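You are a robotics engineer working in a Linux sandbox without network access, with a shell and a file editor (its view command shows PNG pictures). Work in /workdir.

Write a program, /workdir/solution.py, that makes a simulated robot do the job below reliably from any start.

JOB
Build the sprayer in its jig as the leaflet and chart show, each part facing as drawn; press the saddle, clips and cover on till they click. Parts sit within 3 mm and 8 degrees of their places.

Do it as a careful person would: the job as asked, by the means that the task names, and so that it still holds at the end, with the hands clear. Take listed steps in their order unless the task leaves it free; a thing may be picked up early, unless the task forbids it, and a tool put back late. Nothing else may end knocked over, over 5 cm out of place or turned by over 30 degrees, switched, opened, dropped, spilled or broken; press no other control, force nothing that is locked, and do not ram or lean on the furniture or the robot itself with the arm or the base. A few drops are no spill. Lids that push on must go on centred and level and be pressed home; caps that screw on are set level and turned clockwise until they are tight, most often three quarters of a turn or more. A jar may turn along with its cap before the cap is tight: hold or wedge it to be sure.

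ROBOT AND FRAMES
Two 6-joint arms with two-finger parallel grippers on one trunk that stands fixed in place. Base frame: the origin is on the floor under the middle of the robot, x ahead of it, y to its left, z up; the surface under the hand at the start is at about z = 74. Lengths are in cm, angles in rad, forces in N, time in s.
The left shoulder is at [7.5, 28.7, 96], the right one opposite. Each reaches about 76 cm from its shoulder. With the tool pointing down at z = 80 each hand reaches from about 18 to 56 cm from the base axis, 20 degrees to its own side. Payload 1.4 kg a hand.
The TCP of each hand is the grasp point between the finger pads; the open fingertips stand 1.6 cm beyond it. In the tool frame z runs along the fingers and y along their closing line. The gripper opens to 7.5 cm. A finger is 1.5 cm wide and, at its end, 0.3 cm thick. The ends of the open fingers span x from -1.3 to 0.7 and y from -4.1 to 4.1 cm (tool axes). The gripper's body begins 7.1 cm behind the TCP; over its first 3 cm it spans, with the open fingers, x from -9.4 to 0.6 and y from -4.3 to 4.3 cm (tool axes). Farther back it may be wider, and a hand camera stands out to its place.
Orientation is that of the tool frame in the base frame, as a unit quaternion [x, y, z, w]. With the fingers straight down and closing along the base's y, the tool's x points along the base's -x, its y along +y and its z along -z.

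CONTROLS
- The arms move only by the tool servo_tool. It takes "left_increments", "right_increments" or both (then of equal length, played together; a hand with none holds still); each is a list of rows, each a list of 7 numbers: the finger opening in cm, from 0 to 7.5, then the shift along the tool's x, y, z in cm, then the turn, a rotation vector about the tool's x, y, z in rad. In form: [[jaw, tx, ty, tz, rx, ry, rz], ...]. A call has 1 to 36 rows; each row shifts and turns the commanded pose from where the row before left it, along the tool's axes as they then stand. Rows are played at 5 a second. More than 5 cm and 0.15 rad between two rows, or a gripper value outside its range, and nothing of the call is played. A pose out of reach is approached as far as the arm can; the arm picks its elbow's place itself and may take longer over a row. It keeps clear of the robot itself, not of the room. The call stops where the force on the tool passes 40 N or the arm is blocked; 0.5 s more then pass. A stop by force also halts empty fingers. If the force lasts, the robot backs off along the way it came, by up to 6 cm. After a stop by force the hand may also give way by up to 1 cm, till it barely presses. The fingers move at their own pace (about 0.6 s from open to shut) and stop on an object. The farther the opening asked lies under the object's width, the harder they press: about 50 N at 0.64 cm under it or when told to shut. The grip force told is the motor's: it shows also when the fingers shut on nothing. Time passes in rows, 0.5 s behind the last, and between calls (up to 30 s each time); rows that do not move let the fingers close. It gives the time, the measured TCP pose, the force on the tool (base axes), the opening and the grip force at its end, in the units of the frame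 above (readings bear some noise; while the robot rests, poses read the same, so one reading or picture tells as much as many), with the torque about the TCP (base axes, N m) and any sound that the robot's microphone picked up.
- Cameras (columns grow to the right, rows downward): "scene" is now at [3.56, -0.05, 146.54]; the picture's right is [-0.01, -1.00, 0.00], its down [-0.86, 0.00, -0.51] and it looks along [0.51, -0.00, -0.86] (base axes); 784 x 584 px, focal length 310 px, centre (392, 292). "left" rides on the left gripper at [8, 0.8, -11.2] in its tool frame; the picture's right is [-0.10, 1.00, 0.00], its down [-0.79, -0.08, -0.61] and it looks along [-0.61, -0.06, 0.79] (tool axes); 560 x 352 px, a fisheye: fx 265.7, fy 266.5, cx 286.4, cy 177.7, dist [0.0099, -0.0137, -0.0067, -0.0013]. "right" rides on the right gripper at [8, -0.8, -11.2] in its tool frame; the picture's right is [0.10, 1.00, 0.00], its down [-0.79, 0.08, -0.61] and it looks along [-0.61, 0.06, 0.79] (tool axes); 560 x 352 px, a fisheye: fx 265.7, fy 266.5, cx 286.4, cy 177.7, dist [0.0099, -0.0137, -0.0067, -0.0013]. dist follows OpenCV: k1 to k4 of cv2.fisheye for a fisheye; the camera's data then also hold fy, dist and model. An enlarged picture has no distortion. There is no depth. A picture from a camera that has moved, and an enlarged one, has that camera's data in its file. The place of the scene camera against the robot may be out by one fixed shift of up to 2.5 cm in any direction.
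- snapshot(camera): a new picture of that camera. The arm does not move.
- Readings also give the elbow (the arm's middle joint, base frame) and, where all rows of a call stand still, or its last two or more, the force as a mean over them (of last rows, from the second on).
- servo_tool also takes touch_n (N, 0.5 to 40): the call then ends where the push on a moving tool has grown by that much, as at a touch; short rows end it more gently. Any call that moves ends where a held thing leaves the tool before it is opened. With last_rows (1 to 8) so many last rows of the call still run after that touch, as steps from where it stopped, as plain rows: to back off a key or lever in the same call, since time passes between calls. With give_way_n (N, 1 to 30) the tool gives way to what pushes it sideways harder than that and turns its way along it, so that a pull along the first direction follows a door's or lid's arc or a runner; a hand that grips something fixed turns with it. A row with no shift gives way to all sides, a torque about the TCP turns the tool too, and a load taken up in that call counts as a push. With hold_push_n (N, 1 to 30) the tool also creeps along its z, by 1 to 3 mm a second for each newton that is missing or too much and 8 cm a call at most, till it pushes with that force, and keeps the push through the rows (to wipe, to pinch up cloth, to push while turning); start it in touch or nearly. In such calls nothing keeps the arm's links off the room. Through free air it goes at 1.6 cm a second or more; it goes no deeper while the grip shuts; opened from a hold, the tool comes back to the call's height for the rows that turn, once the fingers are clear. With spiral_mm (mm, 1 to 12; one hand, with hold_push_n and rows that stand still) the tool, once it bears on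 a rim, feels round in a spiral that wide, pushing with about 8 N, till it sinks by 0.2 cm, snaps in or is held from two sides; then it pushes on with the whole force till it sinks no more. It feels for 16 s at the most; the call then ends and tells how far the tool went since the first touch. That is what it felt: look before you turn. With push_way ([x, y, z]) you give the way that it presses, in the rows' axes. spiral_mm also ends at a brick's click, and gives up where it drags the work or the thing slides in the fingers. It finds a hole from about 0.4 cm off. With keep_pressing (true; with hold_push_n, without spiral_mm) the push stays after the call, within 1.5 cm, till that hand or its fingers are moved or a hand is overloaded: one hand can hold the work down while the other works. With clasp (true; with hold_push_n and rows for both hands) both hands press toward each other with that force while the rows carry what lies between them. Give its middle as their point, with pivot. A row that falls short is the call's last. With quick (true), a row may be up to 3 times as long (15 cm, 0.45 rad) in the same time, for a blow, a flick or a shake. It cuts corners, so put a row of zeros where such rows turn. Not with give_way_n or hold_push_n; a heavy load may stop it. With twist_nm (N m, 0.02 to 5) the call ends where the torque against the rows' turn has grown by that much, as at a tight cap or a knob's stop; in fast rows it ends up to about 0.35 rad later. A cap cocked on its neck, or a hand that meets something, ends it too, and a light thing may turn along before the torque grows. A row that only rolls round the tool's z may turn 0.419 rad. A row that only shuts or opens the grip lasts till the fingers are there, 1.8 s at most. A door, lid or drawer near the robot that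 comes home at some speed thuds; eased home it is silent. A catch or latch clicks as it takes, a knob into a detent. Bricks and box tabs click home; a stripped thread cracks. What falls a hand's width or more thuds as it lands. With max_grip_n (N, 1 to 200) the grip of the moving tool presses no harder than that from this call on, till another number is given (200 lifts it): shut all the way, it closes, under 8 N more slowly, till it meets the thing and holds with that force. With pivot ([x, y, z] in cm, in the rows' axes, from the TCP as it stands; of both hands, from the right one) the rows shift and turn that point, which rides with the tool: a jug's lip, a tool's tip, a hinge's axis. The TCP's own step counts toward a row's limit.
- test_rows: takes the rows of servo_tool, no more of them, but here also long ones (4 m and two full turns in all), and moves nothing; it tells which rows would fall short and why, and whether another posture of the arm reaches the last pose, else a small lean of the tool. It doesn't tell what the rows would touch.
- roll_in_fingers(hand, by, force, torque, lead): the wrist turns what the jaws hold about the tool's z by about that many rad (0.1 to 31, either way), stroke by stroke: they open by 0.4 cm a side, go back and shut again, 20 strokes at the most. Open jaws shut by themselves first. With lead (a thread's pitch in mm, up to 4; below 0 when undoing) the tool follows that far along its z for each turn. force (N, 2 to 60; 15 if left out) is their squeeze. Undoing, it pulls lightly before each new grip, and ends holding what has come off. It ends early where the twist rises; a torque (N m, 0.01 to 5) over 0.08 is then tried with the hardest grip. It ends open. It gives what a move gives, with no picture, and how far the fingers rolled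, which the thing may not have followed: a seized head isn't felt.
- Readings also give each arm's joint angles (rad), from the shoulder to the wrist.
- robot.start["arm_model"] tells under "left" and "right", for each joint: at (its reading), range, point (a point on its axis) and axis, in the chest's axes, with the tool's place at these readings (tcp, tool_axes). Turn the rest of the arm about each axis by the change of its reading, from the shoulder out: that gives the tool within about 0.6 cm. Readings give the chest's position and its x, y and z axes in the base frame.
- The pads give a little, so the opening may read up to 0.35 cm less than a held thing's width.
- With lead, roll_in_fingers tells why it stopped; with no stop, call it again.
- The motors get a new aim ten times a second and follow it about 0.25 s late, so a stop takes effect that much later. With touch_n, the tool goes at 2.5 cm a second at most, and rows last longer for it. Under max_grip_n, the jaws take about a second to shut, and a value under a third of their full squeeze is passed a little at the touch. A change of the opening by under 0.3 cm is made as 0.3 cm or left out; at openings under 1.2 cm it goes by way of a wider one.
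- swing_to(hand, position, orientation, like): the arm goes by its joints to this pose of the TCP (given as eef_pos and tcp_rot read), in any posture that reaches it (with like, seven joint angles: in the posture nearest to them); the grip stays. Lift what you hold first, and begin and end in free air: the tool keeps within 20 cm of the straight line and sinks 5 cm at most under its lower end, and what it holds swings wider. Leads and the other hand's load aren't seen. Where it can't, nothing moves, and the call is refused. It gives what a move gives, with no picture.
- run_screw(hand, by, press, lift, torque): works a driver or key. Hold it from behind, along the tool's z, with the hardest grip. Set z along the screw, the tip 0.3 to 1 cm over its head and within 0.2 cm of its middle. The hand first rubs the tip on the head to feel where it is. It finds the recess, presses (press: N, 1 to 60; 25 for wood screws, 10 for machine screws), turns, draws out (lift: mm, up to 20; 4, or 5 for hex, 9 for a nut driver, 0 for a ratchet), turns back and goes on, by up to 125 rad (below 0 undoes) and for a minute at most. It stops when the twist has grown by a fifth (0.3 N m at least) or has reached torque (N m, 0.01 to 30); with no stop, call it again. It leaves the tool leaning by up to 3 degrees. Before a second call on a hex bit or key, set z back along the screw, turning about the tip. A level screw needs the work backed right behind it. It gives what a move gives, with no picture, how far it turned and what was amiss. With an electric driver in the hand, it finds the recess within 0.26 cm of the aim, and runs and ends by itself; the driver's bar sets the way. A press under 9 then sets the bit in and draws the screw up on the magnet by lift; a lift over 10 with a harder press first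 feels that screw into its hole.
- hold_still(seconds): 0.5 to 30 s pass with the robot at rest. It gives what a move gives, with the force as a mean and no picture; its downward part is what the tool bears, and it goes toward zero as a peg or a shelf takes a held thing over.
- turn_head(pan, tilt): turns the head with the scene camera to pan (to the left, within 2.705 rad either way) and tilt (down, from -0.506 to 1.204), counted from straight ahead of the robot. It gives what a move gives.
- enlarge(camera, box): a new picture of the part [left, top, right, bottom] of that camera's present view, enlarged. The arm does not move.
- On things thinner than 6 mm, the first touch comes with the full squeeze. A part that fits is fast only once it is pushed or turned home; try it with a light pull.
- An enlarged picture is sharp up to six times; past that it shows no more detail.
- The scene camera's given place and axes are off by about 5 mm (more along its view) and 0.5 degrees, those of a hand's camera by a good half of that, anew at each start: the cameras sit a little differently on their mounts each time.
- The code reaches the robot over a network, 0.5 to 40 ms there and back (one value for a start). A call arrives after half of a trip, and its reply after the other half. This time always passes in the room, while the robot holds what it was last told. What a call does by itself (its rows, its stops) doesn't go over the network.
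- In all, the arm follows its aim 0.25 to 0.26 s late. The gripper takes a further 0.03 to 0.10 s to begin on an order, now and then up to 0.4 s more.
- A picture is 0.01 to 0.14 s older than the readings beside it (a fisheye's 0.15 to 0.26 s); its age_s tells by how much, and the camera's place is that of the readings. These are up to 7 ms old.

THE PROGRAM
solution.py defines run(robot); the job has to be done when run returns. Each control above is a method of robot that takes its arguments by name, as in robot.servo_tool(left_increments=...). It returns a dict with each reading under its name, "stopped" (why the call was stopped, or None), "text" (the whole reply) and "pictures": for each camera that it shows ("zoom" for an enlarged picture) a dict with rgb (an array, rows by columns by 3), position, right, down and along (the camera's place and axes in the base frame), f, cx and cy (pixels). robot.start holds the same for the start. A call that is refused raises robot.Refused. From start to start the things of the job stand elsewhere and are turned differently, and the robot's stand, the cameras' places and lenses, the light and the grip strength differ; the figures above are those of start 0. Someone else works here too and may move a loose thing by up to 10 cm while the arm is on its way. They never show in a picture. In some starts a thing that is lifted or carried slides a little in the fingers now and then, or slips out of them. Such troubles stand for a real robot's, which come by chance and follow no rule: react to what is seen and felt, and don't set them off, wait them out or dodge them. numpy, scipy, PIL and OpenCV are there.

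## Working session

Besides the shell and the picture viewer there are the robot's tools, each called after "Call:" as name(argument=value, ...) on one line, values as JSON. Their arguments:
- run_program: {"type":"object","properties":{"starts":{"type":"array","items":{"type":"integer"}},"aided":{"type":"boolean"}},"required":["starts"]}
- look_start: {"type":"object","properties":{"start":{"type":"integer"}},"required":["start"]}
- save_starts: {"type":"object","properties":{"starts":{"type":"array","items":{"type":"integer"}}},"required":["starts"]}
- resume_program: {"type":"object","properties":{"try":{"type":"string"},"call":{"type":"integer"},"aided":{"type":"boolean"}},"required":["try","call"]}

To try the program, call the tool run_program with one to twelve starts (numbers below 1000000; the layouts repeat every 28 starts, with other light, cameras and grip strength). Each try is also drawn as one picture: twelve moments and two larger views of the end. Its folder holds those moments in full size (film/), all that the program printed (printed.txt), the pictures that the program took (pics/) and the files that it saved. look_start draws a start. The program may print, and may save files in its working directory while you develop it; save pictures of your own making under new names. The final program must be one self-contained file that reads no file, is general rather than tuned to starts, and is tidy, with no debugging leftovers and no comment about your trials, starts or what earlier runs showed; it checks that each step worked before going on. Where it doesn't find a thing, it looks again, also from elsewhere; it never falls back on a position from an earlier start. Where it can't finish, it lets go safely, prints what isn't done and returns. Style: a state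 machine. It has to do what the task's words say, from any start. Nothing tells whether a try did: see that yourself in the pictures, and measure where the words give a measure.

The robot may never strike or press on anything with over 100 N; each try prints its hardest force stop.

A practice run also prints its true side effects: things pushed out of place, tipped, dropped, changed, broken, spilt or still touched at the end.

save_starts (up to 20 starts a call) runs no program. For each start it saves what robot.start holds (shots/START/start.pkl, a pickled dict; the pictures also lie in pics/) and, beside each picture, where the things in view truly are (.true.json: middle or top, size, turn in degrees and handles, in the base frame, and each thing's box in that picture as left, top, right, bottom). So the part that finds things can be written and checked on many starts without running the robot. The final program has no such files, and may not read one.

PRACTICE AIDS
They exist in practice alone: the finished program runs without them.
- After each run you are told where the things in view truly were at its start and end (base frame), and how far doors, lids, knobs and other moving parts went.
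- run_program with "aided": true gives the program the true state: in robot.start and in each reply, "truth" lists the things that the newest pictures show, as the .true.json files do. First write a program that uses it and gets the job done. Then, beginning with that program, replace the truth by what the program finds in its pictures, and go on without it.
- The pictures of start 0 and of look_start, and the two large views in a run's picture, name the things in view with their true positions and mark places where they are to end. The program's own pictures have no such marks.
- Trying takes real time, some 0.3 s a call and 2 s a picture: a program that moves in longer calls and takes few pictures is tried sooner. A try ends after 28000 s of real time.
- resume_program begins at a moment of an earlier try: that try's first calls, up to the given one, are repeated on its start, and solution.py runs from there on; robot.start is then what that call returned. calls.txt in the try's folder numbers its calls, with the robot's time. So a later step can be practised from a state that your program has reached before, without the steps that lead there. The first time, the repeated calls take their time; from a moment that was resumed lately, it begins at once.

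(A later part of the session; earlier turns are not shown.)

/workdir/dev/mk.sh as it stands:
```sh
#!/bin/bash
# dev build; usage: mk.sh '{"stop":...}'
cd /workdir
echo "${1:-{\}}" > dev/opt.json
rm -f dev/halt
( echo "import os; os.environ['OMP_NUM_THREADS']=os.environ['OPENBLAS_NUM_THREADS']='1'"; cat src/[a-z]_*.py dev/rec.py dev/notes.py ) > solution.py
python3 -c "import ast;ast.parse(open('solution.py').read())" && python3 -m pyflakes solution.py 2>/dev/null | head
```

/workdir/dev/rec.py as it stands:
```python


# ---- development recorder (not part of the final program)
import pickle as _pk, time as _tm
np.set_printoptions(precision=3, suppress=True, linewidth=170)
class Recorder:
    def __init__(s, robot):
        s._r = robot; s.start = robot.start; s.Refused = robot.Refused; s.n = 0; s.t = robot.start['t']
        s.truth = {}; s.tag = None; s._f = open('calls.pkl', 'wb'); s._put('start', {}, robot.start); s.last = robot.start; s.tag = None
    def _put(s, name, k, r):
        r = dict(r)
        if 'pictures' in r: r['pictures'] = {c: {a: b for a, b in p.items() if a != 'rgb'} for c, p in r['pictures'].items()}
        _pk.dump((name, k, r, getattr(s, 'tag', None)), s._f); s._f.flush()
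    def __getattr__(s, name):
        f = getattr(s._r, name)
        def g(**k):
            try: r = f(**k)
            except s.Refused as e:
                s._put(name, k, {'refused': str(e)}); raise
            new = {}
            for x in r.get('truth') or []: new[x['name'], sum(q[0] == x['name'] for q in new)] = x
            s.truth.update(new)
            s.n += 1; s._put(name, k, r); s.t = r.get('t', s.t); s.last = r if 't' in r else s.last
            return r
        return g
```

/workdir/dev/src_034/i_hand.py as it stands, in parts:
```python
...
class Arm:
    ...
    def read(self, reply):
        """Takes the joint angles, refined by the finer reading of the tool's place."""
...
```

```bash
cd /workdir/runs; python3 - <<'EOF'
import glob,re,collections
C=collections.Counter();G=collections.Counter()
for f in sorted(glob.glob('*/log.txt')):
    L=open(f).read().split('\n'); cur=''
    if not L[0].startswith('0 '): continue
    for l in L:
        m=re.match(r'\d+ t=(\d+) real=\d+ (\w+) (.*)',l)
        if m:
            cur=m
            if m[2]=='carry': G[m[3]]+=1
        if 'STOPPED' in l and 'left the tool' in l: print(f[:-8],cur[1],cur[2],cur[3]); C[cur[3]]+=1
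for k in G: print(k,G[k],C[k])
EOF
```

```text
025_start3 1593 grasp vented cover
027_start13 409 grasp pump motor
029_start0 225 grasp pump motor
029_start32 993 carry far cell clip
029_start40 597 grasp brass jet
032_start38 724 grasp battery cell
032_start38 1482 grasp vented cover
032_start60 1346 carry far cell clip
032_start68 1004 carry far cell clip
034_start35 169 carry lower shell
034_start35 946 carry far cell clip
034_start35 1613 carry vented cover
034_start43 164 grasp lower shell
034_start43 882 press control board
035_start26 1268 grasp vented cover
036_start51 1216 carry motor saddle
036_start53 860 carry battery cell
lower shell 81 2
water pump 109 0
pump motor 69 2
inlet valve 86 0
inline filter 87 0
brass jet 86 1
lamp board 87 0
trigger switch 77 0
battery cell 82 2
charging board 51 0
control board 62 1
far cell clip 114 4
near cell clip 109 0
motor saddle 131 1
vented cover 53 4
```

```bash
cd /workdir; dev/mk.sh '{}'; df -h /workdir | tail -1; cat dev/sum.py
```

```text
/dev/vda        252G   16G   67G  19% /
import sys,glob,re,collections
for d in sorted(sum((glob.glob('/workdir/runs/%s*'%a) for a in sys.argv[1:]),[])):
    L=open(d+'/log.txt').read().split('\n');H=[l.split(None,4) for l in L if re.match(r'\d',l)]
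    c=collections.Counter((h[3],h[4].split()[-1] if len(h)>4 and h[4].strip() else '') for h in H)
    odd=['%s:%s%s'%(s,p,'x%d'%n if n>1 else '') for (s,p),n in c.items() if s in('let_go','search','lay_aside','mend','pinch','recover') or (s in('insert','press') and n>1+(p=='clip')) or (s=='grasp' and n>2+2*(p in('clip','board')))]
    print(d.split('/')[-1],H[-1][:4],' '.join(odd))
    for l in L:
        m=re.match(r' +FINAL (.*) \[(.*)\] yaw (\S+) tilt (\S+)',l)
        if m:
            v=[float(x) for x in m[2].split()];v=[v[0]-.09,v[1]-.08,v[2]-.02];yaw=(int(m[3])+90)%180-90
            if sum(x*x for x in v)**.5>.2 or abs(yaw)>3 or int(m[4])>4 and not re.search('motor$|filter|jet|y cell',m[1]): print('   ',l.strip())
        elif re.search('STOPPED|NO PLAN|ROUGH|REPLY.*(thud|leav|left|slip|crack)',l): print('   ',l.strip()[:160])
```

Call:
run_program(starts=[76,81,63,71,64,65,66,67,69,73])

```text
start 76: the program ran to its end; ended at 1807 s after 1157 calls; force stops 0; side effects: none; picture: runs/039_start76/film.png
truly, at the start (base frame, cm): lower shell middle [68.5, 27.0, 75.8], turned -86.0 degrees; pump motor middle [49.6, 59.2, 75.3], turned 80.0 degrees; water pump middle [40.3, 4.3, 75.3], turned 0.0 degrees; inline filter middle [45.0, 20.6, 74.9], turned -168.0 degrees; inlet valve middle [43.1, 15.9, 75.0], turned 140.0 degrees; lamp board middle [44.5, 40.3, 76.4], turned -89.0 degrees; brass jet middle [42.3, 22.7, 74.8], turned 46.0 degrees; battery cell middle [74.7, -5.6, 75.4], turned 59.0 degrees; control board middle [48.6, -18.7, 76.1], turned -90.0 degrees; charging board middle [51.3, -24.8, 76.1], turned -90.0 degrees; trigger switch middle [45.1, -9.4, 75.5], turned -77.0 degrees; motor saddle middle [57.8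, 9.7, 75.6], turned 178.0 degrees; cell clip middle [56.5, -40.9, 74.6], turned -13.0 degrees; cell clip middle [46.0, 0.8, 74.6], turned 133.0 degrees; vented cover middle [70.4, -22.3, 75.3], turned 100.0 degrees; kitting board middle [47.1, 37.9, 75.0], turned -89.0 degrees
truly, at the end (base frame, cm): lower shell middle [60.7, 6.9, 77.3], turned -91.0 degrees; pump motor middle [66.8, 13.3, 78.0], turned -91.0 degrees; water pump middle [66.7, 8.7, 78.1], turned -91.0 degrees; inline filter middle [66.6, 4.6, 78.0], turned -91.0 degrees; inlet valve middle [65.9, 0.9, 78.2], turned -91.0 degrees; brass jet middle [66.6, -2.9, 77.9], turned -89.0 degrees; battery cell middle [57.5, 14.5, 78.2], turned 89.0 degrees; control board middle [57.7, 7.9, 78.0], turned -91.0 degrees; charging board middle [52.5, 11.7, 78.0], turned -91.0 degrees; trigger switch middle [62.9, 10.9, 78.3], turned -91.0 degrees; motor saddle middle [66.8, 13.6, 78.6], turned -91.0 degrees; cell clip middle [56.0, 14.5, 78.5], turned 89.0 degrees; cell clip middle [59.0, 14.4, 78.5], turned 90.0 degrees; vented cover middle [60.8, 6.8, 79.4], turned -90.0 degrees; kitting board middle [47.1, 37.9, 75.0], turned -89.0 degrees; parts bin middle [5.0, -93.0, 91.0], turned 180.0 degrees
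The sprayer is built.
calls 1157 sim 1807.1 real 2282

start 81: the program ran to its end; ended at 1595 s after 1033 calls; force stops 0; side effects: none; picture: runs/039_start81/film.png
truly, at the start (base frame, cm): lower shell middle [67.4, 28.3, 75.8], turned -85.0 degrees; pump motor middle [41.1, 24.5, 75.7], turned -155.0 degrees; water pump middle [62.5, 7.0, 76.3], turned -118.0 degrees; inline filter middle [51.4, 33.7, 75.7], turned 124.0 degrees; inlet valve middle [43.9, 49.4, 75.0], turned 35.0 degrees; lamp board middle [45.7, 35.0, 76.4], turned -90.0 degrees; brass jet middle [43.5, 15.1, 74.8], turned -59.0 degrees; battery cell middle [49.3, -40.2, 75.7], turned -131.0 degrees; control board middle [48.3, -23.8, 76.1], turned -90.0 degrees; charging board middle [50.9, -30.0, 76.1], turned -90.0 degrees; trigger switch middle [41.2, -3.9, 75.1], turned -118.0 degrees; motor saddle middle [50.0, -5.9, 75.6], turned -174.0 degrees; cell clip middle [74.7, -10.8, 74.6], turned 138.0 degrees; cell clip middle [55.2, -46.9, 74.6], turned 58.0 degrees; vented cover middle [67.4, -24.8, 75.3], turned -179.0 degrees; kitting board middle [48.3, 32.5, 75.0], turned -90.0 degrees
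truly, at the end (base frame, cm): lower shell middle [60.9, 1.9, 77.3], turned -91.0 degrees; pump motor middle [66.9, 8.2, 78.0], turned -91.0 degrees; inlet valve middle [66.0, -4.2, 78.2], turned -91.0 degrees; lamp board middle [66.8, -6.1, 78.0], turned -90.0 degrees; brass jet middle [66.8, -7.9, 77.9], turned -88.0 degrees; battery cell middle [57.7, 9.4, 78.2], turned -91.0 degrees; control board middle [57.9, 2.9, 78.0], turned -91.0 degrees; charging board middle [52.8, 6.7, 78.0], turned -91.0 degrees; trigger switch middle [63.1, 5.9, 78.3], turned -90.0 degrees; motor saddle middle [67.0, 8.6, 78.6], turned -91.0 degrees; cell clip middle [56.2, 9.5, 78.5], turned 91.0 degrees; vented cover middle [60.9, 1.9, 79.3], turned -91.0 degrees; kitting board middle [48.3, 32.5, 75.0], turned -90.0 degrees
The sprayer is built.
calls 1033 sim 1595.4 real 2022

start 63: the program ran to its end; ended at 1398 s after 893 calls; force stops 0; side effects: none; picture: runs/039_start63/film.png
truly, at the start (base frame, cm): lower shell middle [56.7, 40.7, 75.8], turned -92.0 degrees; pump motor middle [43.0, 24.5, 75.9], turned 90.0 degrees; water pump middle [33.4, 18.2, 75.3], turned -173.0 degrees; inline filter middle [33.6, 11.4, 74.9], turned -63.0 degrees; inlet valve middle [36.1, 55.4, 75.0], turned -9.0 degrees; lamp board middle [35.9, 40.2, 76.4], turned -89.0 degrees; brass jet middle [48.0, 12.7, 75.8], turned 15.0 degrees; battery cell middle [65.8, -7.2, 74.9], turned 38.0 degrees; control board middle [36.0, -16.2, 76.1], turned -86.0 degrees; charging board middle [39.1, -22.1, 76.1], turned -86.0 degrees; trigger switch middle [33.3, -2.4, 75.1], turned 100.0 degrees; motor saddle middle [40.9, -4.5, 75.6], turned -144.0 degrees; cell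 clip middle [51.0, -11.3, 74.6], turned -131.0 degrees; cell clip middle [36.1, -40.7, 74.6], turned -44.0 degrees; vented cover middle [55.0, -26.5, 75.3], turned -84.0 degrees; kitting board middle [36.3, -20.8, 75.0], turned -86.0 degrees
truly, at the end (base frame, cm): lower shell middle [51.0, 6.9, 77.3], turned -90.0 degrees; pump motor middle [57.0, 13.2, 78.0], turned -91.0 degrees; water pump middle [56.9, 8.7, 78.1], turned -90.0 degrees; inline filter middle [56.9, 4.6, 78.0], turned -89.0 degrees; inlet valve middle [56.1, 0.9, 78.2], turned -90.0 degrees; lamp board middle [56.9, -1.0, 78.0], turned -90.0 degrees; brass jet middle [56.8, -2.8, 77.9], turned -89.0 degrees; control board middle [47.9, 7.9, 78.0], turned -91.0 degrees; charging board middle [42.7, 11.7, 78.0], turned -90.0 degrees; trigger switch middle [53.1, 10.9, 78.3], turned -91.0 degrees; motor saddle middle [57.0, 13.6, 78.6], turned 90.0 degrees; cell clip middle [46.2, 14.5, 78.5], turned 90.0 degrees; cell clip middle [49.2, 14.4, 78.5], turned 90.0 degrees; vented cover middle [51.0, 6.9, 79.4], turned -90.0 degrees; kitting board middle [38.6, 37.8, 75.0], turned -89.0 degrees
The sprayer is built.
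calls 893 sim 1398.3 real 1840

start 71: the program ran to its end; ended at 1603 s after 1075 calls; force stops 0; side effects: none; picture: runs/039_start71/film.png
truly, at the start (base frame, cm): lower shell middle [69.7, 24.9, 75.8], turned -93.0 degrees; pump motor middle [41.0, 39.4, 75.3], turned -107.0 degrees; water pump middle [43.8, -3.4, 75.3], turned 163.0 degrees; inline filter middle [42.6, 25.4, 75.4], turned 166.0 degrees; inlet valve middle [65.3, 2.3, 76.0], turned -89.0 degrees; lamp board middle [46.3, 31.5, 76.4], turned -88.0 degrees; brass jet middle [42.7, 1.2, 74.8], turned 23.0 degrees; battery cell middle [49.0, -19.2, 74.9], turned 82.0 degrees; control board middle [48.3, -28.8, 76.1], turned -90.0 degrees; charging board middle [50.9, -35.0, 76.1], turned -90.0 degrees; trigger switch middle [42.3, -18.3, 75.1], turned -163.0 degrees; motor saddle middle [57.2, -8.5, 75.6], turned -13.0 degrees; cell clip middle [57.4, -55.4, 74.6], turned -147.0 degrees; cell clip middle [39.5, -39.7, 74.6], turned -81.0 degrees; vented cover middle [68.9, -31.5, 75.3], turned -173.0 degrees; kitting board middle [48.3, -33.5, 75.0], turned -90.0 degrees
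truly, at the end (base frame, cm): lower shell middle [60.7, -3.1, 77.3], turned -91.0 degrees; pump motor middle [66.7, 3.2, 78.0], turned -91.0 degrees; water pump middle [66.7, -1.3, 78.1], turned -91.0 degrees; inline filter middle [66.7, -5.4, 78.0], turned 90.0 degrees; inlet valve middle [65.9, -9.1, 78.2], turned -91.0 degrees; lamp board middle [66.6, -11.1, 78.0], turned -91.0 degrees; brass jet middle [66.6, -12.9, 77.9], turned -91.0 degrees; battery cell middle [57.5, 4.5, 78.2], turned -91.0 degrees; control board middle [57.7, -2.1, 78.0], turned -91.0 degrees; charging board middle [52.5, 1.7, 78.0], turned -91.0 degrees; trigger switch middle [62.9, 0.9, 78.3], turned -91.0 degrees; cell clip middle [56.0, 4.5, 78.5], turned 90.0 degrees; cell clip middle [59.0, 4.4, 78.5], turned 90.0 degrees; vented cover middle [60.8, -3.0, 79.4], turned -91.0 degrees; kitting board middle [48.2, -33.5, 75.0], turned -90.0 degrees
The sprayer is built.
calls 1075 sim 1603.3 real 2005

start 64: the program ran to its end; ended at 1692 s after 1150 calls; force stops 1, the hardest at 40 N; side effects: none; picture: runs/039_start64/film.png
truly, at the start (base frame, cm): lower shell middle [55.7, 38.0, 75.8], turned -87.0 degrees; pump motor middle [33.4, 17.8, 75.3], turned -105.0 degrees; water pump middle [58.1, 21.6, 75.9], turned -109.0 degrees; inline filter middle [53.9, 12.9, 75.9], turned -108.0 degrees; inlet valve middle [36.4, 55.2, 75.0], turned -167.0 degrees; lamp board middle [36.1, 41.4, 76.4], turned -91.0 degrees; brass jet middle [29.6, 40.6, 74.8], turned -131.0 degrees; battery cell middle [33.4, -33.8, 75.7], turned 101.0 degrees; control board middle [37.7, -20.8, 76.1], turned -89.0 degrees; charging board middle [40.5, -26.9, 76.1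], turned -89.0 degrees; trigger switch middle [53.3, -8.9, 75.1], turned -144.0 degrees; motor saddle middle [42.2, 2.1, 75.6], turned -178.0 degrees; cell clip middle [57.7, 0.7, 75.6], turned 175.0 degrees; cell clip middle [35.3, -38.5, 75.2], turned -141.0 degrees; vented cover middle [54.5, -28.3, 75.3], turned -89.0 degrees; kitting board middle [37.8, -25.4, 75.0], turned -89.0 degrees
truly, at the end (base frame, cm): lower shell middle [50.8, 6.9, 77.3], turned -91.0 degrees; pump motor middle [56.9, 13.2, 78.0], turned -91.0 degrees; water pump middle [56.8, 8.7, 78.1], turned -91.0 degrees; inline filter middle [56.8, 4.6, 78.0], turned -90.0 degrees; inlet valve middle [56.0, 0.8, 78.2], turned -90.0 degrees; lamp board middle [56.7, -1.1, 78.0], turned -91.0 degrees; brass jet middle [56.7, -2.9, 77.9], turned -90.0 degrees; battery cell middle [47.7, 14.5, 78.2], turned -91.0 degrees; control board middle [47.8, 7.9, 78.0], turned -91.0 degrees; charging board middle [42.6, 11.8, 78.0], turned -91.0 degrees; trigger switch middle [53.0, 10.9, 78.3], turned -90.0 degrees; motor saddle middle [56.9, 13.6, 78.6], turned -91.0 degrees; cell clip middle [46.2, 14.5, 78.5], turned 89.0 degrees; vented cover middle [50.9, 6.8, 79.4], turned -90.0 degrees; kitting board middle [38.7, 38.8, 75.0], turned -91.0 degrees; kitting board middle [37.8, -25.4, 75.0], turned -89.0 degrees
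The sprayer is built.
calls 1150 sim 1692.2 real 2211

start 65: the program ran to its end; ended at 862 s after 480 calls; force stops 0; side effects: none; picture: runs/039_start65/film.png
truly, at the start (base frame, cm): lower shell middle [62.2, 39.6, 75.8], turned -99.0 degrees; pump motor middle [44.8, 29.2, 76.1], turned -57.0 degrees; water pump middle [35.8, 42.5, 75.3], turned -7.0 degrees; inline filter middle [36.8, 51.2, 74.9], turned -84.0 degrees; inlet valve middle [33.8, 30.3, 75.0], turned -148.0 degrees; lamp board middle [41.3, 44.4, 76.4], turned -91.0 degrees; brass jet middle [45.3, 22.2, 74.8], turned -158.0 degrees; battery cell middle [46.3, -41.8, 74.9], turned 98.0 degrees; control board middle [43.0, -19.0, 76.1], turned -91.0 degrees; charging board middle [45.5, -25.3, 76.1], turned -91.0 degrees; trigger switch middle [37.3, -7.2, 75.1], turned -179.0 degrees; motor saddle middle [71.6, 16.5, 74.6], turned 83.0 degrees; cell clip middle [56.2, 8.2, 75.6], turned 147.0 degrees; cell clip middle [37.1, -3.6, 74.6], turned -169.0 degrees; vented cover middle [60.8, -23.3, 75.3], turned -97.0 degrees; kitting board middle [42.9, -23.7, 75.0], turned -91.0 degrees
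truly, at the end (base frame, cm): lower shell middle [55.8, 7.0, 77.3], turned -90.0 degrees; pump motor middle [61.8, 13.4, 78.0], turned -90.0 degrees; water pump middle [61.8, 8.8, 78.1], turned -89.0 degrees; inline filter middle [61.7, 4.8, 78.0], turned -90.0 degrees; inlet valve middle [61.0, 1.1, 78.2], turned -90.0 degrees; lamp board middle [37.6, 25.4, 74.1], turned 100.0 degrees; brass jet middle [61.8, -2.7, 77.9], turned -90.0 degrees; battery cell middle [46.3, -41.8, 74.9], turned 98.0 degrees; control board middle [43.0, -19.0, 76.1], turned -91.0 degrees; charging board middle [45.5, -25.3, 76.1], turned -91.0 degrees; trigger switch middle [37.3, -7.2, 75.1], turned -179.0 degrees; motor saddle middle [39.0, 3.9, 74.6], turned 127.0 degrees; cell clip middle [38.6, 12.5, 74.6], turned 179.0 degrees; cell clip middle [37.1, -3.6, 74.6], turned -169.0 degrees; vented cover middle [60.8, -23.3, 75.3], turned -97.0 degrees; kitting board middle [43.9, 41.9, 75.0], turned -91.0 degrees
Not done: lamp board, trigger switch, battery cell, charging board, control board, far cell clip, near cell clip, motor saddle, vented cover
calls 480 sim 833.6 real 1399

start 66: the program ran to its end; ended at 1587 s after 1072 calls; force stops 0; side effects: none; picture: runs/039_start66/film.png
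truly, at the start (base frame, cm): lower shell middle [59.5, 35.4, 75.8], turned -99.0 degrees; pump motor middle [34.3, 12.6, 75.3], turned 162.0 degrees; water pump middle [61.8, 12.9, 76.3], turned -81.0 degrees; inline filter middle [47.3, 51.3, 74.9], turned -13.0 degrees; inlet valve middle [38.3, 55.0, 75.0], turned 13.0 degrees; lamp board middle [34.9, 33.5, 76.4], turned -88.0 degrees; brass jet middle [46.5, -1.3, 75.8], turned 129.0 degrees; battery cell middle [61.5, 1.8, 75.9], turned -134.0 degrees; control board middle [39.5, -26.7, 76.1], turned -92.0 degrees; charging board middle [41.9, -32.9, 76.1], turned -92.0 degrees; trigger switch middle [34.1, -33.0, 75.9], turned 160.0 degrees; motor saddle middle [66.8, 9.9, 74.6], turned -148.0 degrees; cell clip middle [52.3, -24.2, 74.6], turned 50.0 degrees; cell clip middle [36.7, -13.5, 74.6], turned 171.0 degrees; vented cover middle [58.5, -40.2, 75.3], turned 95.0 degrees; kitting board middle [37.6, 31.1, 75.0], turned -88.0 degrees
truly, at the end (base frame, cm): lower shell middle [50.9, 2.1, 77.3], turned -90.0 degrees; pump motor middle [56.9, 8.5, 78.0], turned -90.0 degrees; water pump middle [56.8, 3.9, 78.1], turned -92.0 degrees; inline filter middle [56.8, -0.3, 78.0], turned -91.0 degrees; inlet valve middle [56.1, -3.9, 78.2], turned -90.0 degrees; lamp board middle [56.9, -5.9, 78.0], turned -90.0 degrees; brass jet middle [56.8, -7.7, 77.9], turned -89.0 degrees; control board middle [47.9, 3.0, 78.0], turned -90.0 degrees; charging board middle [42.6, 6.8, 78.0], turned -90.0 degrees; trigger switch middle [53.0, 6.1, 78.3], turned 90.0 degrees; motor saddle middle [56.9, 8.8, 78.6], turned 89.0 degrees; cell clip middle [46.1, 9.6, 78.5], turned 90.0 degrees; cell clip middle [49.1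, 9.6, 78.5], turned 89.0 degrees; vented cover middle [50.9, 2.1, 79.3], turned -90.0 degrees; kitting board middle [37.6, 31.1, 75.0], turned -88.0 degrees; kitting board middle [39.3, -31.3, 75.0], turned -92.0 degrees
The sprayer is built.
calls 1072 sim 1587.2 real 2087

start 67: the program ran to its end; ended at 1498 s after 996 calls; force stops 0; side effects: none; picture: runs/039_start67/film.png
truly, at the start (base frame, cm): lower shell middle [70.7, 31.7, 75.8], turned -84.0 degrees; pump motor middle [43.1, 12.9, 75.3], turned -114.0 degrees; water pump middle [53.5, 34.4, 76.1], turned 125.0 degrees; inline filter middle [52.4, 15.7, 75.6], turned -88.0 degrees; inlet valve middle [50.2, 49.0, 75.0], turned -107.0 degrees; lamp board middle [45.7, 35.0, 76.4], turned -90.0 degrees; brass jet middle [56.5, -1.1, 75.8], turned -39.0 degrees; battery cell middle [44.4, 4.5, 74.9], turned 110.0 degrees; control board middle [51.4, -28.7, 76.1], turned -93.0 degrees; charging board middle [53.7, -35.0, 76.1], turned -93.0 degrees; trigger switch middle [40.5, -10.7, 75.1], turned 115.0 degrees; motor saddle middle [40.6, 22.3, 74.6], turned 10.0 degrees; cell clip middle [45.3, -12.3, 74.6], turned 105.0 degrees; cell clip middle [68.2, -16.3, 74.6], turned 149.0 degrees; vented cover middle [69.9, -41.1, 75.3], turned -92.0 degrees; kitting board middle [48.3, 32.5, 75.0], turned -90.0 degrees
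truly, at the end (base frame, cm): lower shell middle [60.9, 1.9, 77.3], turned -91.0 degrees; pump motor middle [67.0, 8.2, 78.0], turned -92.0 degrees; water pump middle [66.9, 3.7, 78.1], turned -91.0 degrees; inlet valve middle [66.0, -4.2, 78.2], turned -91.0 degrees; lamp board middle [66.7, -6.1, 78.0], turned -91.0 degrees; brass jet middle [66.7, -7.9, 77.9], turned -89.0 degrees; battery cell middle [57.8, 9.5, 78.2], turned -91.0 degrees; control board middle [57.9, 2.9, 78.0], turned -91.0 degrees; charging board middle [52.7, 6.7, 78.0], turned -91.0 degrees; trigger switch middle [63.1, 5.9, 78.3], turned 89.0 degrees; motor saddle middle [67.0, 8.5, 78.6], turned -92.0 degrees; cell clip middle [59.2, 9.4, 78.5], turned 90.0 degrees; cell clip middle [56.2, 9.5, 78.5], turned 89.0 degrees; vented cover middle [60.9, 1.8, 79.4], turned -90.0 degrees; kitting board middle [48.3, 32.5, 75.0], turned -90.0 degrees; kitting board middle [51.2, -33.3, 75.0], turned -93.0 degrees
The sprayer is built.
calls 996 sim 1497.5 real 1904

start 69: the program ran to its end; ended at 1881 s after 1260 calls; force stops 0; side effects: none; picture: runs/039_start69/film.png
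truly, at the start (base frame, cm): lower shell middle [57.7, 34.2, 75.8], turned -88.0 degrees; pump motor middle [34.1, 48.5, 75.3], turned 104.0 degrees; water pump middle [67.0, 4.7, 75.3], turned 141.0 degrees; inline filter middle [45.2, 8.1, 75.9], turned -51.0 degrees; inlet valve middle [43.5, 45.5, 75.0], turned 27.0 degrees; lamp board middle [37.0, 31.7, 76.4], turned -89.0 degrees; brass jet middle [52.0, 5.7, 75.8], turned -9.0 degrees; battery cell middle [49.2, -2.9, 75.9], turned 81.0 degrees; control board middle [37.2, -23.1, 76.1], turned -81.0 degrees; charging board middle [40.7, -28.8, 76.1], turned -81.0 degrees; trigger switch middle [42.0, -44.2, 75.1], turned 147.0 degrees; motor saddle middle [33.0, 12.4, 74.6], turned -131.0 degrees; cell clip middle [55.0, -15.4, 74.6], turned 63.0 degrees; cell clip middle [34.4, -49.0, 74.6], turned -97.0 degrees; vented cover middle [56.6, -33.0, 75.3], turned 92.0 degrees; kitting board middle [39.7, 29.2, 75.0], turned -89.0 degrees
truly, at the end (base frame, cm): lower shell middle [51.0, 2.0, 77.3], turned -90.0 degrees; pump motor middle [56.9, 8.3, 78.0], turned -90.0 degrees; water pump middle [56.9, 3.8, 78.1], turned -90.0 degrees; inline filter middle [56.9, -0.3, 78.0], turned -89.0 degrees; inlet valve middle [56.2, -4.0, 78.2], turned -90.0 degrees; lamp board middle [56.9, -5.9, 78.0], turned -90.0 degrees; brass jet middle [56.8, -7.8, 77.9], turned -90.0 degrees; control board middle [47.9, 2.9, 78.0], turned -90.0 degrees; charging board middle [42.7, 6.8, 78.0], turned -90.0 degrees; trigger switch middle [53.1, 6.0, 78.3], turned 90.0 degrees; motor saddle middle [57.0, 8.7, 78.6], turned -90.0 degrees; cell clip middle [46.2, 9.5, 78.5], turned 90.0 degrees; cell clip middle [49.2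, 9.5, 78.5], turned 90.0 degrees; vented cover middle [51.0, 1.9, 79.4], turned -90.0 degrees; kitting board middle [39.7, 29.2, 75.0], turned -89.0 degrees; kitting board middle [37.9, -27.7, 75.0], turned -81.0 degrees
Not done: vented cover
calls 1260 sim 1865.7 real 2343

start 73: the program ran to its end; ended at 1437 s after 951 calls; force stops 0; side effects: none; picture: runs/039_start73/film.png
truly, at the start (base frame, cm): lower shell middle [51.4, 27.0, 75.8], turned -90.0 degrees; pump motor middle [28.7, 40.5, 76.1], turned 115.0 degrees; water pump middle [43.0, 1.7, 76.3], turned 168.0 degrees; inline filter middle [37.0, 25.3, 75.7], turned -148.0 degrees; inlet valve middle [27.9, 9.3, 75.0], turned 140.0 degrees; lamp board middle [30.1, 33.6, 76.4], turned -99.0 degrees; brass jet middle [48.0, 11.3, 74.8], turned -57.0 degrees; battery cell middle [29.8, -8.3, 74.9], turned 175.0 degrees; control board middle [33.3, -28.8, 76.1], turned -90.0 degrees; charging board middle [35.9, -35.0, 76.1], turned -90.0 degrees; trigger switch middle [36.7, -45.6, 75.9], turned -102.0 degrees; motor saddle middle [47.7, -7.4, 75.6], turned 62.0 degrees; cell clip middle [31.9, -48.9, 74.6], turned 169.0 degrees; cell clip middle [27.5, -16.0, 74.6], turned 74.0 degrees; vented cover middle [52.4, -30.5, 75.3], turned -94.0 degrees; kitting board middle [32.3, 30.7, 75.0], turned -99.0 degrees
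truly, at the end (base frame, cm): lower shell middle [45.8, -3.0, 77.3], turned -91.0 degrees; pump motor middle [51.8, 3.2, 78.0], turned -91.0 degrees; water pump middle [51.7, -1.3, 78.1], turned -90.0 degrees; inline filter middle [51.6, -5.4, 78.0], turned -91.0 degrees; inlet valve middle [50.9, -9.1, 78.2], turned -90.0 degrees; lamp board middle [51.7, -11.0, 78.0], turned -90.0 degrees; brass jet middle [51.7, -12.8, 78.0], turned -84.0 degrees; battery cell middle [42.6, 4.5, 78.2], turned -91.0 degrees; control board middle [42.7, -2.0, 78.0], turned -91.0 degrees; charging board middle [37.6, 1.8, 78.0], turned -90.0 degrees; trigger switch middle [47.9, 0.9, 78.3], turned 89.0 degrees; motor saddle middle [51.8, 3.6, 78.6], turned 88.0 degrees; cell clip middle [44.1, 4.5, 78.5], turned 89.0 degrees; cell clip middle [41.1, 4.5, 78.5], turned -91.0 degrees; vented cover middle [45.8, -3.1, 79.3], turned -90.0 degrees; kitting board middle [33.3, -33.5, 75.0], turned -90.0 degrees
The sprayer is built.
calls 951 sim 1437.4 real 1892
```

```bash
cd /workdir; python3 dev/sum.py 039
```

```text
039_start63 ['892', 't=1393', 'real=1838', 'finish'] insert:boardx4 mend:clip mend:cover
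039_start64 ['1149', 't=1686', 'real=2208', 'finish'] grasp:valvex3 insert:valvex2 mend:valve insert:boardx3 recover:clip search:clip grasp:saddlex3 insert:saddlex3 lay_aside:saddlex2 mend:cover
    STOPPED Stopped('stopped in row 6 (right hand): the force on the tool passed its limit at 40 N (the readings are from after the stop); the commanded pose is now
    REPLY 1673.20 stopped in row 8 (left hand): the arm was blocked (hand on something outside); the commanded pose is now the measured one ['heard'] ['heard: snap'
039_start65 ['480', 't=834', 'real=1399', 'finish'] search:boardx9
    L w2.2 c7.0 [70.52 17.11 75.80] t48 az-8 r0 sl2.7 -> [37.38 4.53 75.80] t48 az37 r0 sl14.3 table ROUGH
    L w0.4 c0.3 [40.39 44.73 77.33] t9 az0 r0 sl15.2 -> [37.81 21.10 76.57] t9 az0 r0 sl19.6 table ROUGH
    NO PLAN
    NO PLAN
    NO PLAN
    NO PLAN
    NO PLAN
    NO PLAN
    NO PLAN
    NO PLAN
    NO PLAN
039_start66 ['1071', 't=1580', 'real=2084', 'finish'] grasp:saddlex3 insert:boardx4 grasp:clipx5 insert:clipx3 mend:clip insert:saddlex2 lay_aside:saddle mend:cover
    L w2.9 c6.9 [65.95 11.67 75.81] t42 az-45 r0 sl2.2 -> [47.53 31.49 75.81] t42 az-45 r0 sl20.2 table ROUGH
039_start67 ['995', 't=1491', 'real=1901', 'finish'] lay_aside:filter insert:boardx4 grasp:saddlex3 mend:cover
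    REPLY 1344.10 stopped in row 8 (left hand): the arm was blocked (hand on something outside); the commanded pose is now the measured one [] ['stopped in row 8 (l
    REPLY 1360.00 stopped in row 9 (left hand): the arm was blocked (hand on something outside); the commanded pose is now the measured one [] ['stopped in row 9 (l
    REPLY 1462.30 stopped in row 8 (left hand): the arm was blocked (hand on something outside); the commanded pose is now the measured one [] ['stopped in row 8 (l
    REPLY 1478.50 stopped in row 9 (left hand): the arm was blocked (hand on something outside); the commanded pose is now the measured one ['heard'] ['heard: snap'
039_start69 ['1260', 't=1866', 'real=2343', 'finish'] insert:boardx4 grasp:clipx7 insert:clipx4 mend:clipx3 press:clipx3 let_go:clip grasp:saddlex3 lay_aside:saddle mend:coverx2 press:coverx2 recover:coverx2 search:coverx4
    REPLY 1722.20 stopped in row 1 (left hand): the arm was blocked (hand on something outside); the commanded pose is now the measured one [] ['stopped in row 1 (l
    STOPPED Stopped('stopped in row 1 (left hand): the arm was blocked (hand on something outside); the commanded pose is now the measured one') gap 0.46 [0.80 -1.0
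    REPLY 1801.00 stopped in row 8 (left hand): the arm was blocked (hand on something outside); the commanded pose is now the measured one [] ['stopped in row 8 (l
    STOPPED Stopped(None) gap 0.40 [-0.40 0.60 -1.30]
039_start71 ['1074', 't=1597', 'real=2002', 'finish'] insert:boardx4 grasp:clipx5 let_go:clip mend:clip grasp:saddlex3 mend:coverx2 press:coverx2 recover:cover
    REPLY 1317.30 stopped in row 8 (left hand): the arm was blocked (hand on something outside); the commanded pose is now the measured one ['heard'] ['heard: snap'
    STOPPED Stopped(None) gap 0.41 [4.70 -3.30 0.90]
039_start73 ['950', 't=1431', 'real=1889', 'finish'] mend:jet insert:boardx4 grasp:clipx5 insert:clipx3 mend:clip search:cover mend:cover
039_start76 ['1155', 't=1799', 'real=2279', 'finish'] search:cellx2 grasp:boardx5 insert:boardx5 mend:board recover:cover search:cover grasp:coverx3 mend:cover
    NO PLAN
    NO PLAN
    REPLY 1508.80 stopped in row 8 (left hand): the arm was blocked (hand on something outside); the commanded pose is now the measured one ['heard'] ['heard: snap'
    STOPPED Stopped(None) gap 6.01 [-0.40 0.40 -1.50]
    REPLY 1767.40 stopped in row 8 (left hand): the arm was blocked (hand on something outside); the commanded pose is now the measured one [] ['stopped in row 8 (l
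    REPLY 1784.40 stopped in row 9 (left hand): the arm was blocked (hand on something outside); the commanded pose is now the measured one ['heard'] ['heard: snap'
039_start81 ['1032', 't=1589', 'real=2019', 'finish'] search:clip grasp:clipx6 lay_aside:filter insert:boardx4 mend:clipx2 let_go:clip grasp:saddlex3 mend:cover
    NO PLAN
    R w3.1 c12.9 [72.92 -11.77 76.01] t54 az23 r0 sl0.9 -> [41.21 -48.41 76.01] t54 az23 r0 sl23.6 table ROUGH
    REPLY 1422.20 stopped in row 8 (left hand): the arm was blocked (hand on something outside); the commanded pose is now the measured one [] ['stopped in row 8 (l
    REPLY 1437.70 stopped in row 9 (left hand): the arm was blocked (hand on something outside); the commanded pose is now the measured one [] ['stopped in row 9 (l
    REPLY 1560.70 stopped in row 8 (left hand): the arm was blocked (hand on something outside); the commanded pose is now the measured one [] ['stopped in row 8 (l
    REPLY 1576.50 stopped in row 9 (left hand): the arm was blocked (hand on something outside); the commanded pose is now the measured one ['heard'] ['heard: snap'
```

```bash
cd /workdir/runs; echo 65; grep -n -A22 "choose brass jet" 039_start65/log.txt | tail -42 | cut -c1-150 | head -0; awk '/plan lamp board/{f=1} f' 039_start65/log.txt | head -36 | cut -c1-160; echo; echo 69; awk '/release vented cover/{f=1} f' 039_start69/log.txt | cut -c1-200 | head -80
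```

```text
65
324 t=511 real=810 plan lamp board
    L w0.2 c5.3 [38.48 45.02 78.58] t45 az-0 r0 sl29.9 -> [59.47 -0.56 80.19] t45 az0 r0 sl3.9 seat
324 t=511 real=811 approach lamp board
    326 sight 0.44 [-0.05 -0.27 -0.04] [-1.70 -179.90 -0.90]  s0.0%
326 t=519 real=818 plan lamp board
    L w0.4 c0.3 [40.39 44.73 77.33] t9 az0 r0 sl15.2 -> [37.81 21.10 76.57] t9 az0 r0 sl19.6 table ROUGH
326 t=519 real=821 approach lamp board
    328 sight 0.55 [-0.009 -0.021 -0.047] [-0.20 0.10 -0.40]  s0.0%
    330 sight 0.51 [-0.058 0.043 -0.013] [-0.20 0.10 0.20]  s0.1%
    reach [0.019 -0.010 0.005] [-1.00 -0.50 1.00] open 1.80
335 t=532 real=835 grasp lamp board
    gap 0.07 0.40 F [-0.40 0.40 0.30]
    338 held 0.74 [-0.031 -0.028 -0.041] [0.50 0.20 -0.80] n83 s-0.0%
338 t=536 real=841 carry lamp board
339 t=539 real=847 put_down lamp board
    340 held 0.50 [0.009 -0.003 -0.014] [0.00 -0.10 0.20] n81 s-0.0%
    down [0.04 -0.07 0.13 -0.00 -0.00 0.00] [-1.00 0.30 3.30]
342 t=543 real=853 release lamp board
    released 1.15 [-0.002 0.001 -0.079]
346 t=549 real=858 relocate lamp board
    347 sight -0.11 [-0.56 -0.07 -0.07] [4.80 179.80 0.30]  s0.0%
347 t=549 real=861 choose lamp board
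347 t=549 real=861 search lamp board
    survey: jig [55.44 7.34] boards [1, -1] missing []
357 t=553 real=891 choose lamp board
357 t=553 real=891 plan lamp board
    NO PLAN
357 t=553 real=901 sweep lamp board
    359 sight 0.60 [0.20 0.07 -0.11] [0.70 0.10 0.10]  s0.2%
    sweep [38.61 17.03 75.65] t0 az0 r0 sl16.7 [36.80 23.79 75.65] t0 az0 r0 sl21.1
      at [-0.06 0.12 0.72] [-0.30 -0.20 6.30] 
      at [1.66 -1.66 0.95] [2.40 -3.70 1.50] 
      at [0.16 -0.08 0.07] [-1.10 -1.00 0.50] 
366 t=606 real=944 search lamp board
    survey: jig [55.44 7.34] boards [1, -1] missing []
376 t=610 real=977 choose lamp board

69
1082 t=1610 real=2058 release vented cover
    released 2.36 [-0.024 0.027 -0.005]
1086 t=1616 real=2061 relocate vented cover
    1087 sight 0.74 [-0.11 0.03 -0.07] [-0.60 -0.10 0.10]  s0.0%
1087 t=1616 real=2063 choose vented cover
1087 t=1616 real=2063 inspect vented cover
    SHELL 0.66 0.89 [0.003 -0.012 0.020 0.011 -0.004 -0.010]
1089 t=1622 real=2068 choose vented cover
1089 t=1622 real=2068 plan vented cover
    R w1.5 c2.0 [49.60 -38.66 76.27] t23 az-105 r0 sl8.3 -> [47.65 3.96 80.31] t23 az1 r0 sl3.2 seat
1089 t=1622 real=2069 approach vented cover
    1091 sight 0.58 [-0.04 -0.41 0.05] [-0.10 0.30 -0.00]  s0.0%
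    1093 sight 0.52 [0.041 -0.002 -0.013] [0.10 -0.10 0.00]  s0.0%
    reach [0.021 0.020 0.057] [6.40 -0.90 -2.30] open 1.80
1101 t=1637 real=2080 grasp vented cover
    gap 1.45 1.51 F [-0.80 -0.10 -0.30]
    1104 held 0.72 [0.12 0.02 -0.08] [0.50 0.40 -0.30] n367 s-0.0%
1104 t=1640 real=2084 carry vented cover
1105 t=1646 real=2088 align vented cover
    1106 held 0.75 [0.000 0.002 0.001] [-0.000 -0.000 0.000] n364 s-0.0%
    1106 base 0.60 [0.25 -0.06 -0.05] [-0.10 0.30 -0.00] n482 s0.0%
    align [0.43 -0.00 -3.66] [-0.17 -0.10 -0.04]
    1112 held 0.68 [-0.003 0.004 0.010] [-0.00 -0.00 -0.10] n363 s-0.0%
    1112 base 0.54 [-0.03 0.12 0.07] [0.20 -0.10 0.10] n244 s-0.0%
    align [-0.12 0.13 -0.07] [0.37 0.13 0.02]
    1115 held 0.70 [0.000 -0.001 -0.001] [-0.000 0.000 -0.000] n361 s-0.0%
    1115 base 0.53 [0.020 -0.018 -0.004] [0.10 -0.00 0.00] n263 s0.0%
    align [0.020 -0.026 0.044] [-0.13 -0.31 0.05]
1115 t=1655 real=2103 insert vented cover
      step [0.01 -0.04 0.85] [-0.40 0.40 -0.40]
      step [-0.06 -0.12 0.21] [1.00 0.30 0.70]
      step [-0.08 -0.17 -0.07] [-1.70 -1.70 0.20]
    1119 held 0.73 [-0.002 -0.001 -0.001] [-0.10 -0.10 -0.20] n355 s-0.0%
    1119 base 0.53 [0.021 -0.033 0.028] [0.00 0.10 -0.10] n137 s0.0%
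    inserted rise 0.40 [-0.10 -0.14 0.30]
1119 t=1662 real=2113 release vented cover
    released 2.35 [-0.021 0.039 0.030]
1123 t=1669 real=2119 check vented cover
    1124 base 0.71 [0.007 0.027 -0.059] [-0.20 0.10 -0.00] n185 s0.0%
    1126 base 0.79 [-0.09 -0.05 -0.23] [0.30 -0.30 0.00] n188 s0.0%
    1126 placed0 0.84 [-0.10 -0.20 0.23] [0.20 -0.20 0.20] n821 s-0.2%
    CHECK vented cover 0.30 0.33
1126 t=1675 real=2127 mend vented cover
1126 t=1675 real=2127 press vented cover
    press left [53.10 3.94 81.89] t20 az-29 r0 sl2.8
    1129 base 0.49 [0.09 -0.19 0.30] [1.10 -0.10 0.10] n78 s-0.0%
    1129 base 0.48 [0.06 -0.19 0.32] [1.20 -0.20 0.50] n79 s-0.0%
    touch [0.11 0.10 0.10] [-0.20 0.90 -0.20]
    push 17 [-0.20 0.31 0.96] [2.10 -2.30 17.70] 0
    touch [-0.09 0.05 -0.25] [1.80 -1.40 0.70]
    push 23 [-0.42 0.22 0.73] [0.00 0.70 22.60] 0
    touch [0.039 -0.058 0.013] [0.40 0.10 0.10]
    REPLY 1721.50 None ['heard'] ['heard: snap']
    push 29 [-0.64 0.26 0.28] [-2.10 0.80 25.70] 1
    REPLY 1722.20 stopped in row 1 (left hand): the arm was blocked (hand on something outside); the commanded pose is now the measured one [] ['stopped in row 1 (left hand): the arm was blocked (hand
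    STOPPED Stopped('stopped in row 1 (left hand): the arm was blocked (hand on something outside); the commanded pose is now the measured one') gap 0.46 [0.80 -1.00 -0.60]
1152 t=1722 real=2164 recover vented cover
1154 t=1726 real=2167 choose vented cover
1154 t=1726 real=2167 search vented cover
    survey: jig [51.09 3.01] boards [1, -1] missing ['vented cover']
1164 t=1730 real=2186 check vented cover
    1166 base 0.70 [-0.07 -0.06 -0.27] [0.00 -0.00 0.30] n230 s0.0%
    1168 base 0.64 [0.17 -0.25 -0.03] [-0.10 -0.10 0.00] n210 s0.0%
    1168 placed0 0.83 [-0.06 -0.24 0.13] [0.30 0.00 0.10] n837 s-0.2%
    CHECK vented cover 0.21 0.29
1168 t=1751 real=2199 mend vented cover
1168 t=1751 real=2199 press vented cover
    TRAVEL MISS [-0.72 0.35 -1.17]
    press left [53.11 3.96 81.81] t22 az-93 r10 sl2.9
    1172 base 0.55 [-0.13 0.04 -0.06] [-0.30 0.10 -0.10] n108 s0.0%
    touch [-0.00 0.04 0.12] [-4.80 3.10 0.20]
    push 17 [-0.33 0.20 1.37] [0.10 -0.20 17.70] 0
    touch [-0.06 0.01 0.10] [-2.40 1.20 1.00]
    push 23 [-0.55 0.33 1.05] [-0.70 0.50 22.90] 0
    touch [-0.015 0.012 0.077] [1.80 -0.30 4.20]
    REPLY 1801.00 stopped in row 8 (left hand): the arm was blocked (hand on something outside); the commanded pose is now the measured one [] ['stopped in row 8 (left hand): the arm was blocked (hand
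    TRAVEL MISS [-0.19 0.03 1.26]
    press right [57.04 -3.23 82.29] t30 az45 r0 sl2.9
    1204 base 0.63 [0.071 -0.041 -0.003] [0.40 -0.30 -0.40] n128 s-0.0%
    touch [0.001 -0.040 0.016] [0.10 0.00 2.10]
```

```bash
cd /workdir/runs; echo 64; grep -B14 -A12 "passed its limit" 039_start64/log.txt | cut -c1-190 | head -40; for s in 71 76; do echo; echo $s; grep -B9 -A6 "Stopped(None)" 039_start$s/log.txt | cut -c1-330; done
```

```text
64
    REPLY 1044.50 None ['heard'] ['heard: snap']
    push 17 [-0.13 0.03 1.40] [1.30 0.20 15.80] 1
712 t=1050 real=1469 check far cell clip
    714 base 0.73 [-0.019 -0.027 0.035] [-0.20 0.10 0.00] n901 s-0.0%
    717 base 0.65 [-0.12 0.04 -0.08] [0.20 0.20 -0.50] n1038 s0.0%
    717 placed0 0.65 [0.002 -0.007 0.007] [-0.10 -0.10 2.60] n272 s-1.2%
    CHECK far cell clip 0.01 2.65
717 t=1057 real=1483 accept far cell clip
717 t=1057 real=1483 choose far cell clip
717 t=1057 real=1483 plan near cell clip
    R w2.7 c9.2 [32.84 -38.98 76.45] t31 az-23 r16 sl34.3 -> [35.76 -7.58 76.30] t34 az-60 r0 sl10.7 table
717 t=1057 real=1485 approach near cell clip
    720 sight 0.78 [-0.38 0.29 -0.19] [-0.20 1.30 -0.20]  s0.7%
    722 sight 0.47 [0.012 0.010 0.004] [0.50 0.30 -0.20]  s-0.1%
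    REPLY 1072.50 stopped in row 6 (right hand): the force on the tool passed its limit at 40 N (the readings are from after the stop); the commanded pose is now the measured one [] ['stoppe
    STOPPED Stopped('stopped in row 6 (right hand): the force on the tool passed its limit at 40 N (the readings are from after the stop); the commanded pose is now the measured one') gap 3.
724 t=1072 real=1497 recover near cell clip
726 t=1076 real=1498 choose near cell clip
726 t=1076 real=1498 search near cell clip
    survey: jig [50.58 5.90] boards [1, -1] missing []
736 t=1079 real=1521 choose near cell clip
736 t=1079 real=1521 plan near cell clip
    R w2.7 c9.3 [32.84 -38.98 76.45] t31 az-23 r16 sl34.3 -> [35.76 -7.58 76.30] t34 az-60 r0 sl10.7 table
736 t=1079 real=1522 approach near cell clip
    738 sight 0.74 [-0.50 0.23 -0.11] [0.00 1.30 -0.30]  s0.0%
    740 sight 0.51 [0.08 0.14 -0.03] [0.50 0.20 0.10]  s0.3%
    reach [0.013 0.019 0.003] [-0.70 -0.50 0.10] open 0.80
742 t=1098 real=1535 grasp near cell clip

71
    TRAVEL MISS [-0.64 -0.34 -1.63]
    press right [65.50 -8.69 82.42] t30 az19 r29 sl2.8
    995 base 0.71 [0.12 -0.17 0.05] [1.10 0.00 0.00] n169 s-0.0%
    touch [-0.11 -0.14 -0.04] [-5.10 -1.50 0.60]
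    REPLY 1480.20 stopped in row 8 (right hand): the arm was blocked (hand on something outside); the commanded pose is now the measured one [] ['stopped in row 8 (right hand): the arm was blocked (hand on something outside); the commanded pose is now the measured one']
    touch [-0.16 -0.05 -0.11] [2.10 0.60 1.40]
    REPLY 1495.20 stopped in row 9 (right hand): the arm was blocked (hand on something outside); the commanded pose is now the measured one [] ['stopped in row 9 (right hand): the arm was blocked (hand on something outside); the commanded pose is now the measured one']
    touch [-0.17 -0.11 -0.15] [-2.50 0.00 1.50]
    REPLY 1511.00 stopped in row 10 (right hand): the arm was blocked (hand on something outside); the commanded pose is now the measured one [] ['stopped in row 10 (right hand): the arm was blocked (hand on something outside); the commanded pose is now the measured one']
    STOPPED Stopped(None) gap 0.41 [4.70 -3.30 0.90]
1029 t=1520 real=1929 recover vented cover
1031 t=1524 real=1931 choose vented cover
1031 t=1524 real=1931 check vented cover
    TRAVEL MISS [-0.86 -0.31 -0.70]
    1034 base 0.66 [-0.04 0.03 -0.19] [-0.10 -0.20 0.10] n226 s0.0%
    1036 base 0.68 [0.22 -0.36 -0.01] [-0.00 0.10 -0.10] n212 s0.0%

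76
    993 base 0.66 [0.062 0.063 -0.060] [-0.00 0.40 -0.10] n776 s-0.0%
    996 base 0.66 [0.014 -0.084 -0.034] [-0.10 0.40 -0.10] n589 s-0.0%
    996 placed0 0.76 [-0.015 -0.020 0.028] [0.20 0.30 0.10] n425 s0.2%
    CHECK charging board 0.04 0.38
996 t=1540 real=1993 accept charging board
996 t=1540 real=1993 choose charging board
996 t=1540 real=1993 plan vented cover
    R w3.6 c29.1 [72.99 -33.17 76.36] t52 az7 r0 sl2.6 -> [61.99 -41.85 76.31] t52 az-75 r0 sl2.9 table
996 t=1540 real=1995 approach vented cover
    STOPPED Stopped(None) gap 6.01 [-0.40 0.40 -1.50]
997 t=1546 real=1998 recover vented cover
999 t=1549 real=2000 choose vented cover
999 t=1549 real=2000 search vented cover
    survey: jig [62.70 4.05] boards [1, -1] missing []
1009 t=1551 real=2017 choose vented cover
1009 t=1551 real=2017 plan vented cover
```

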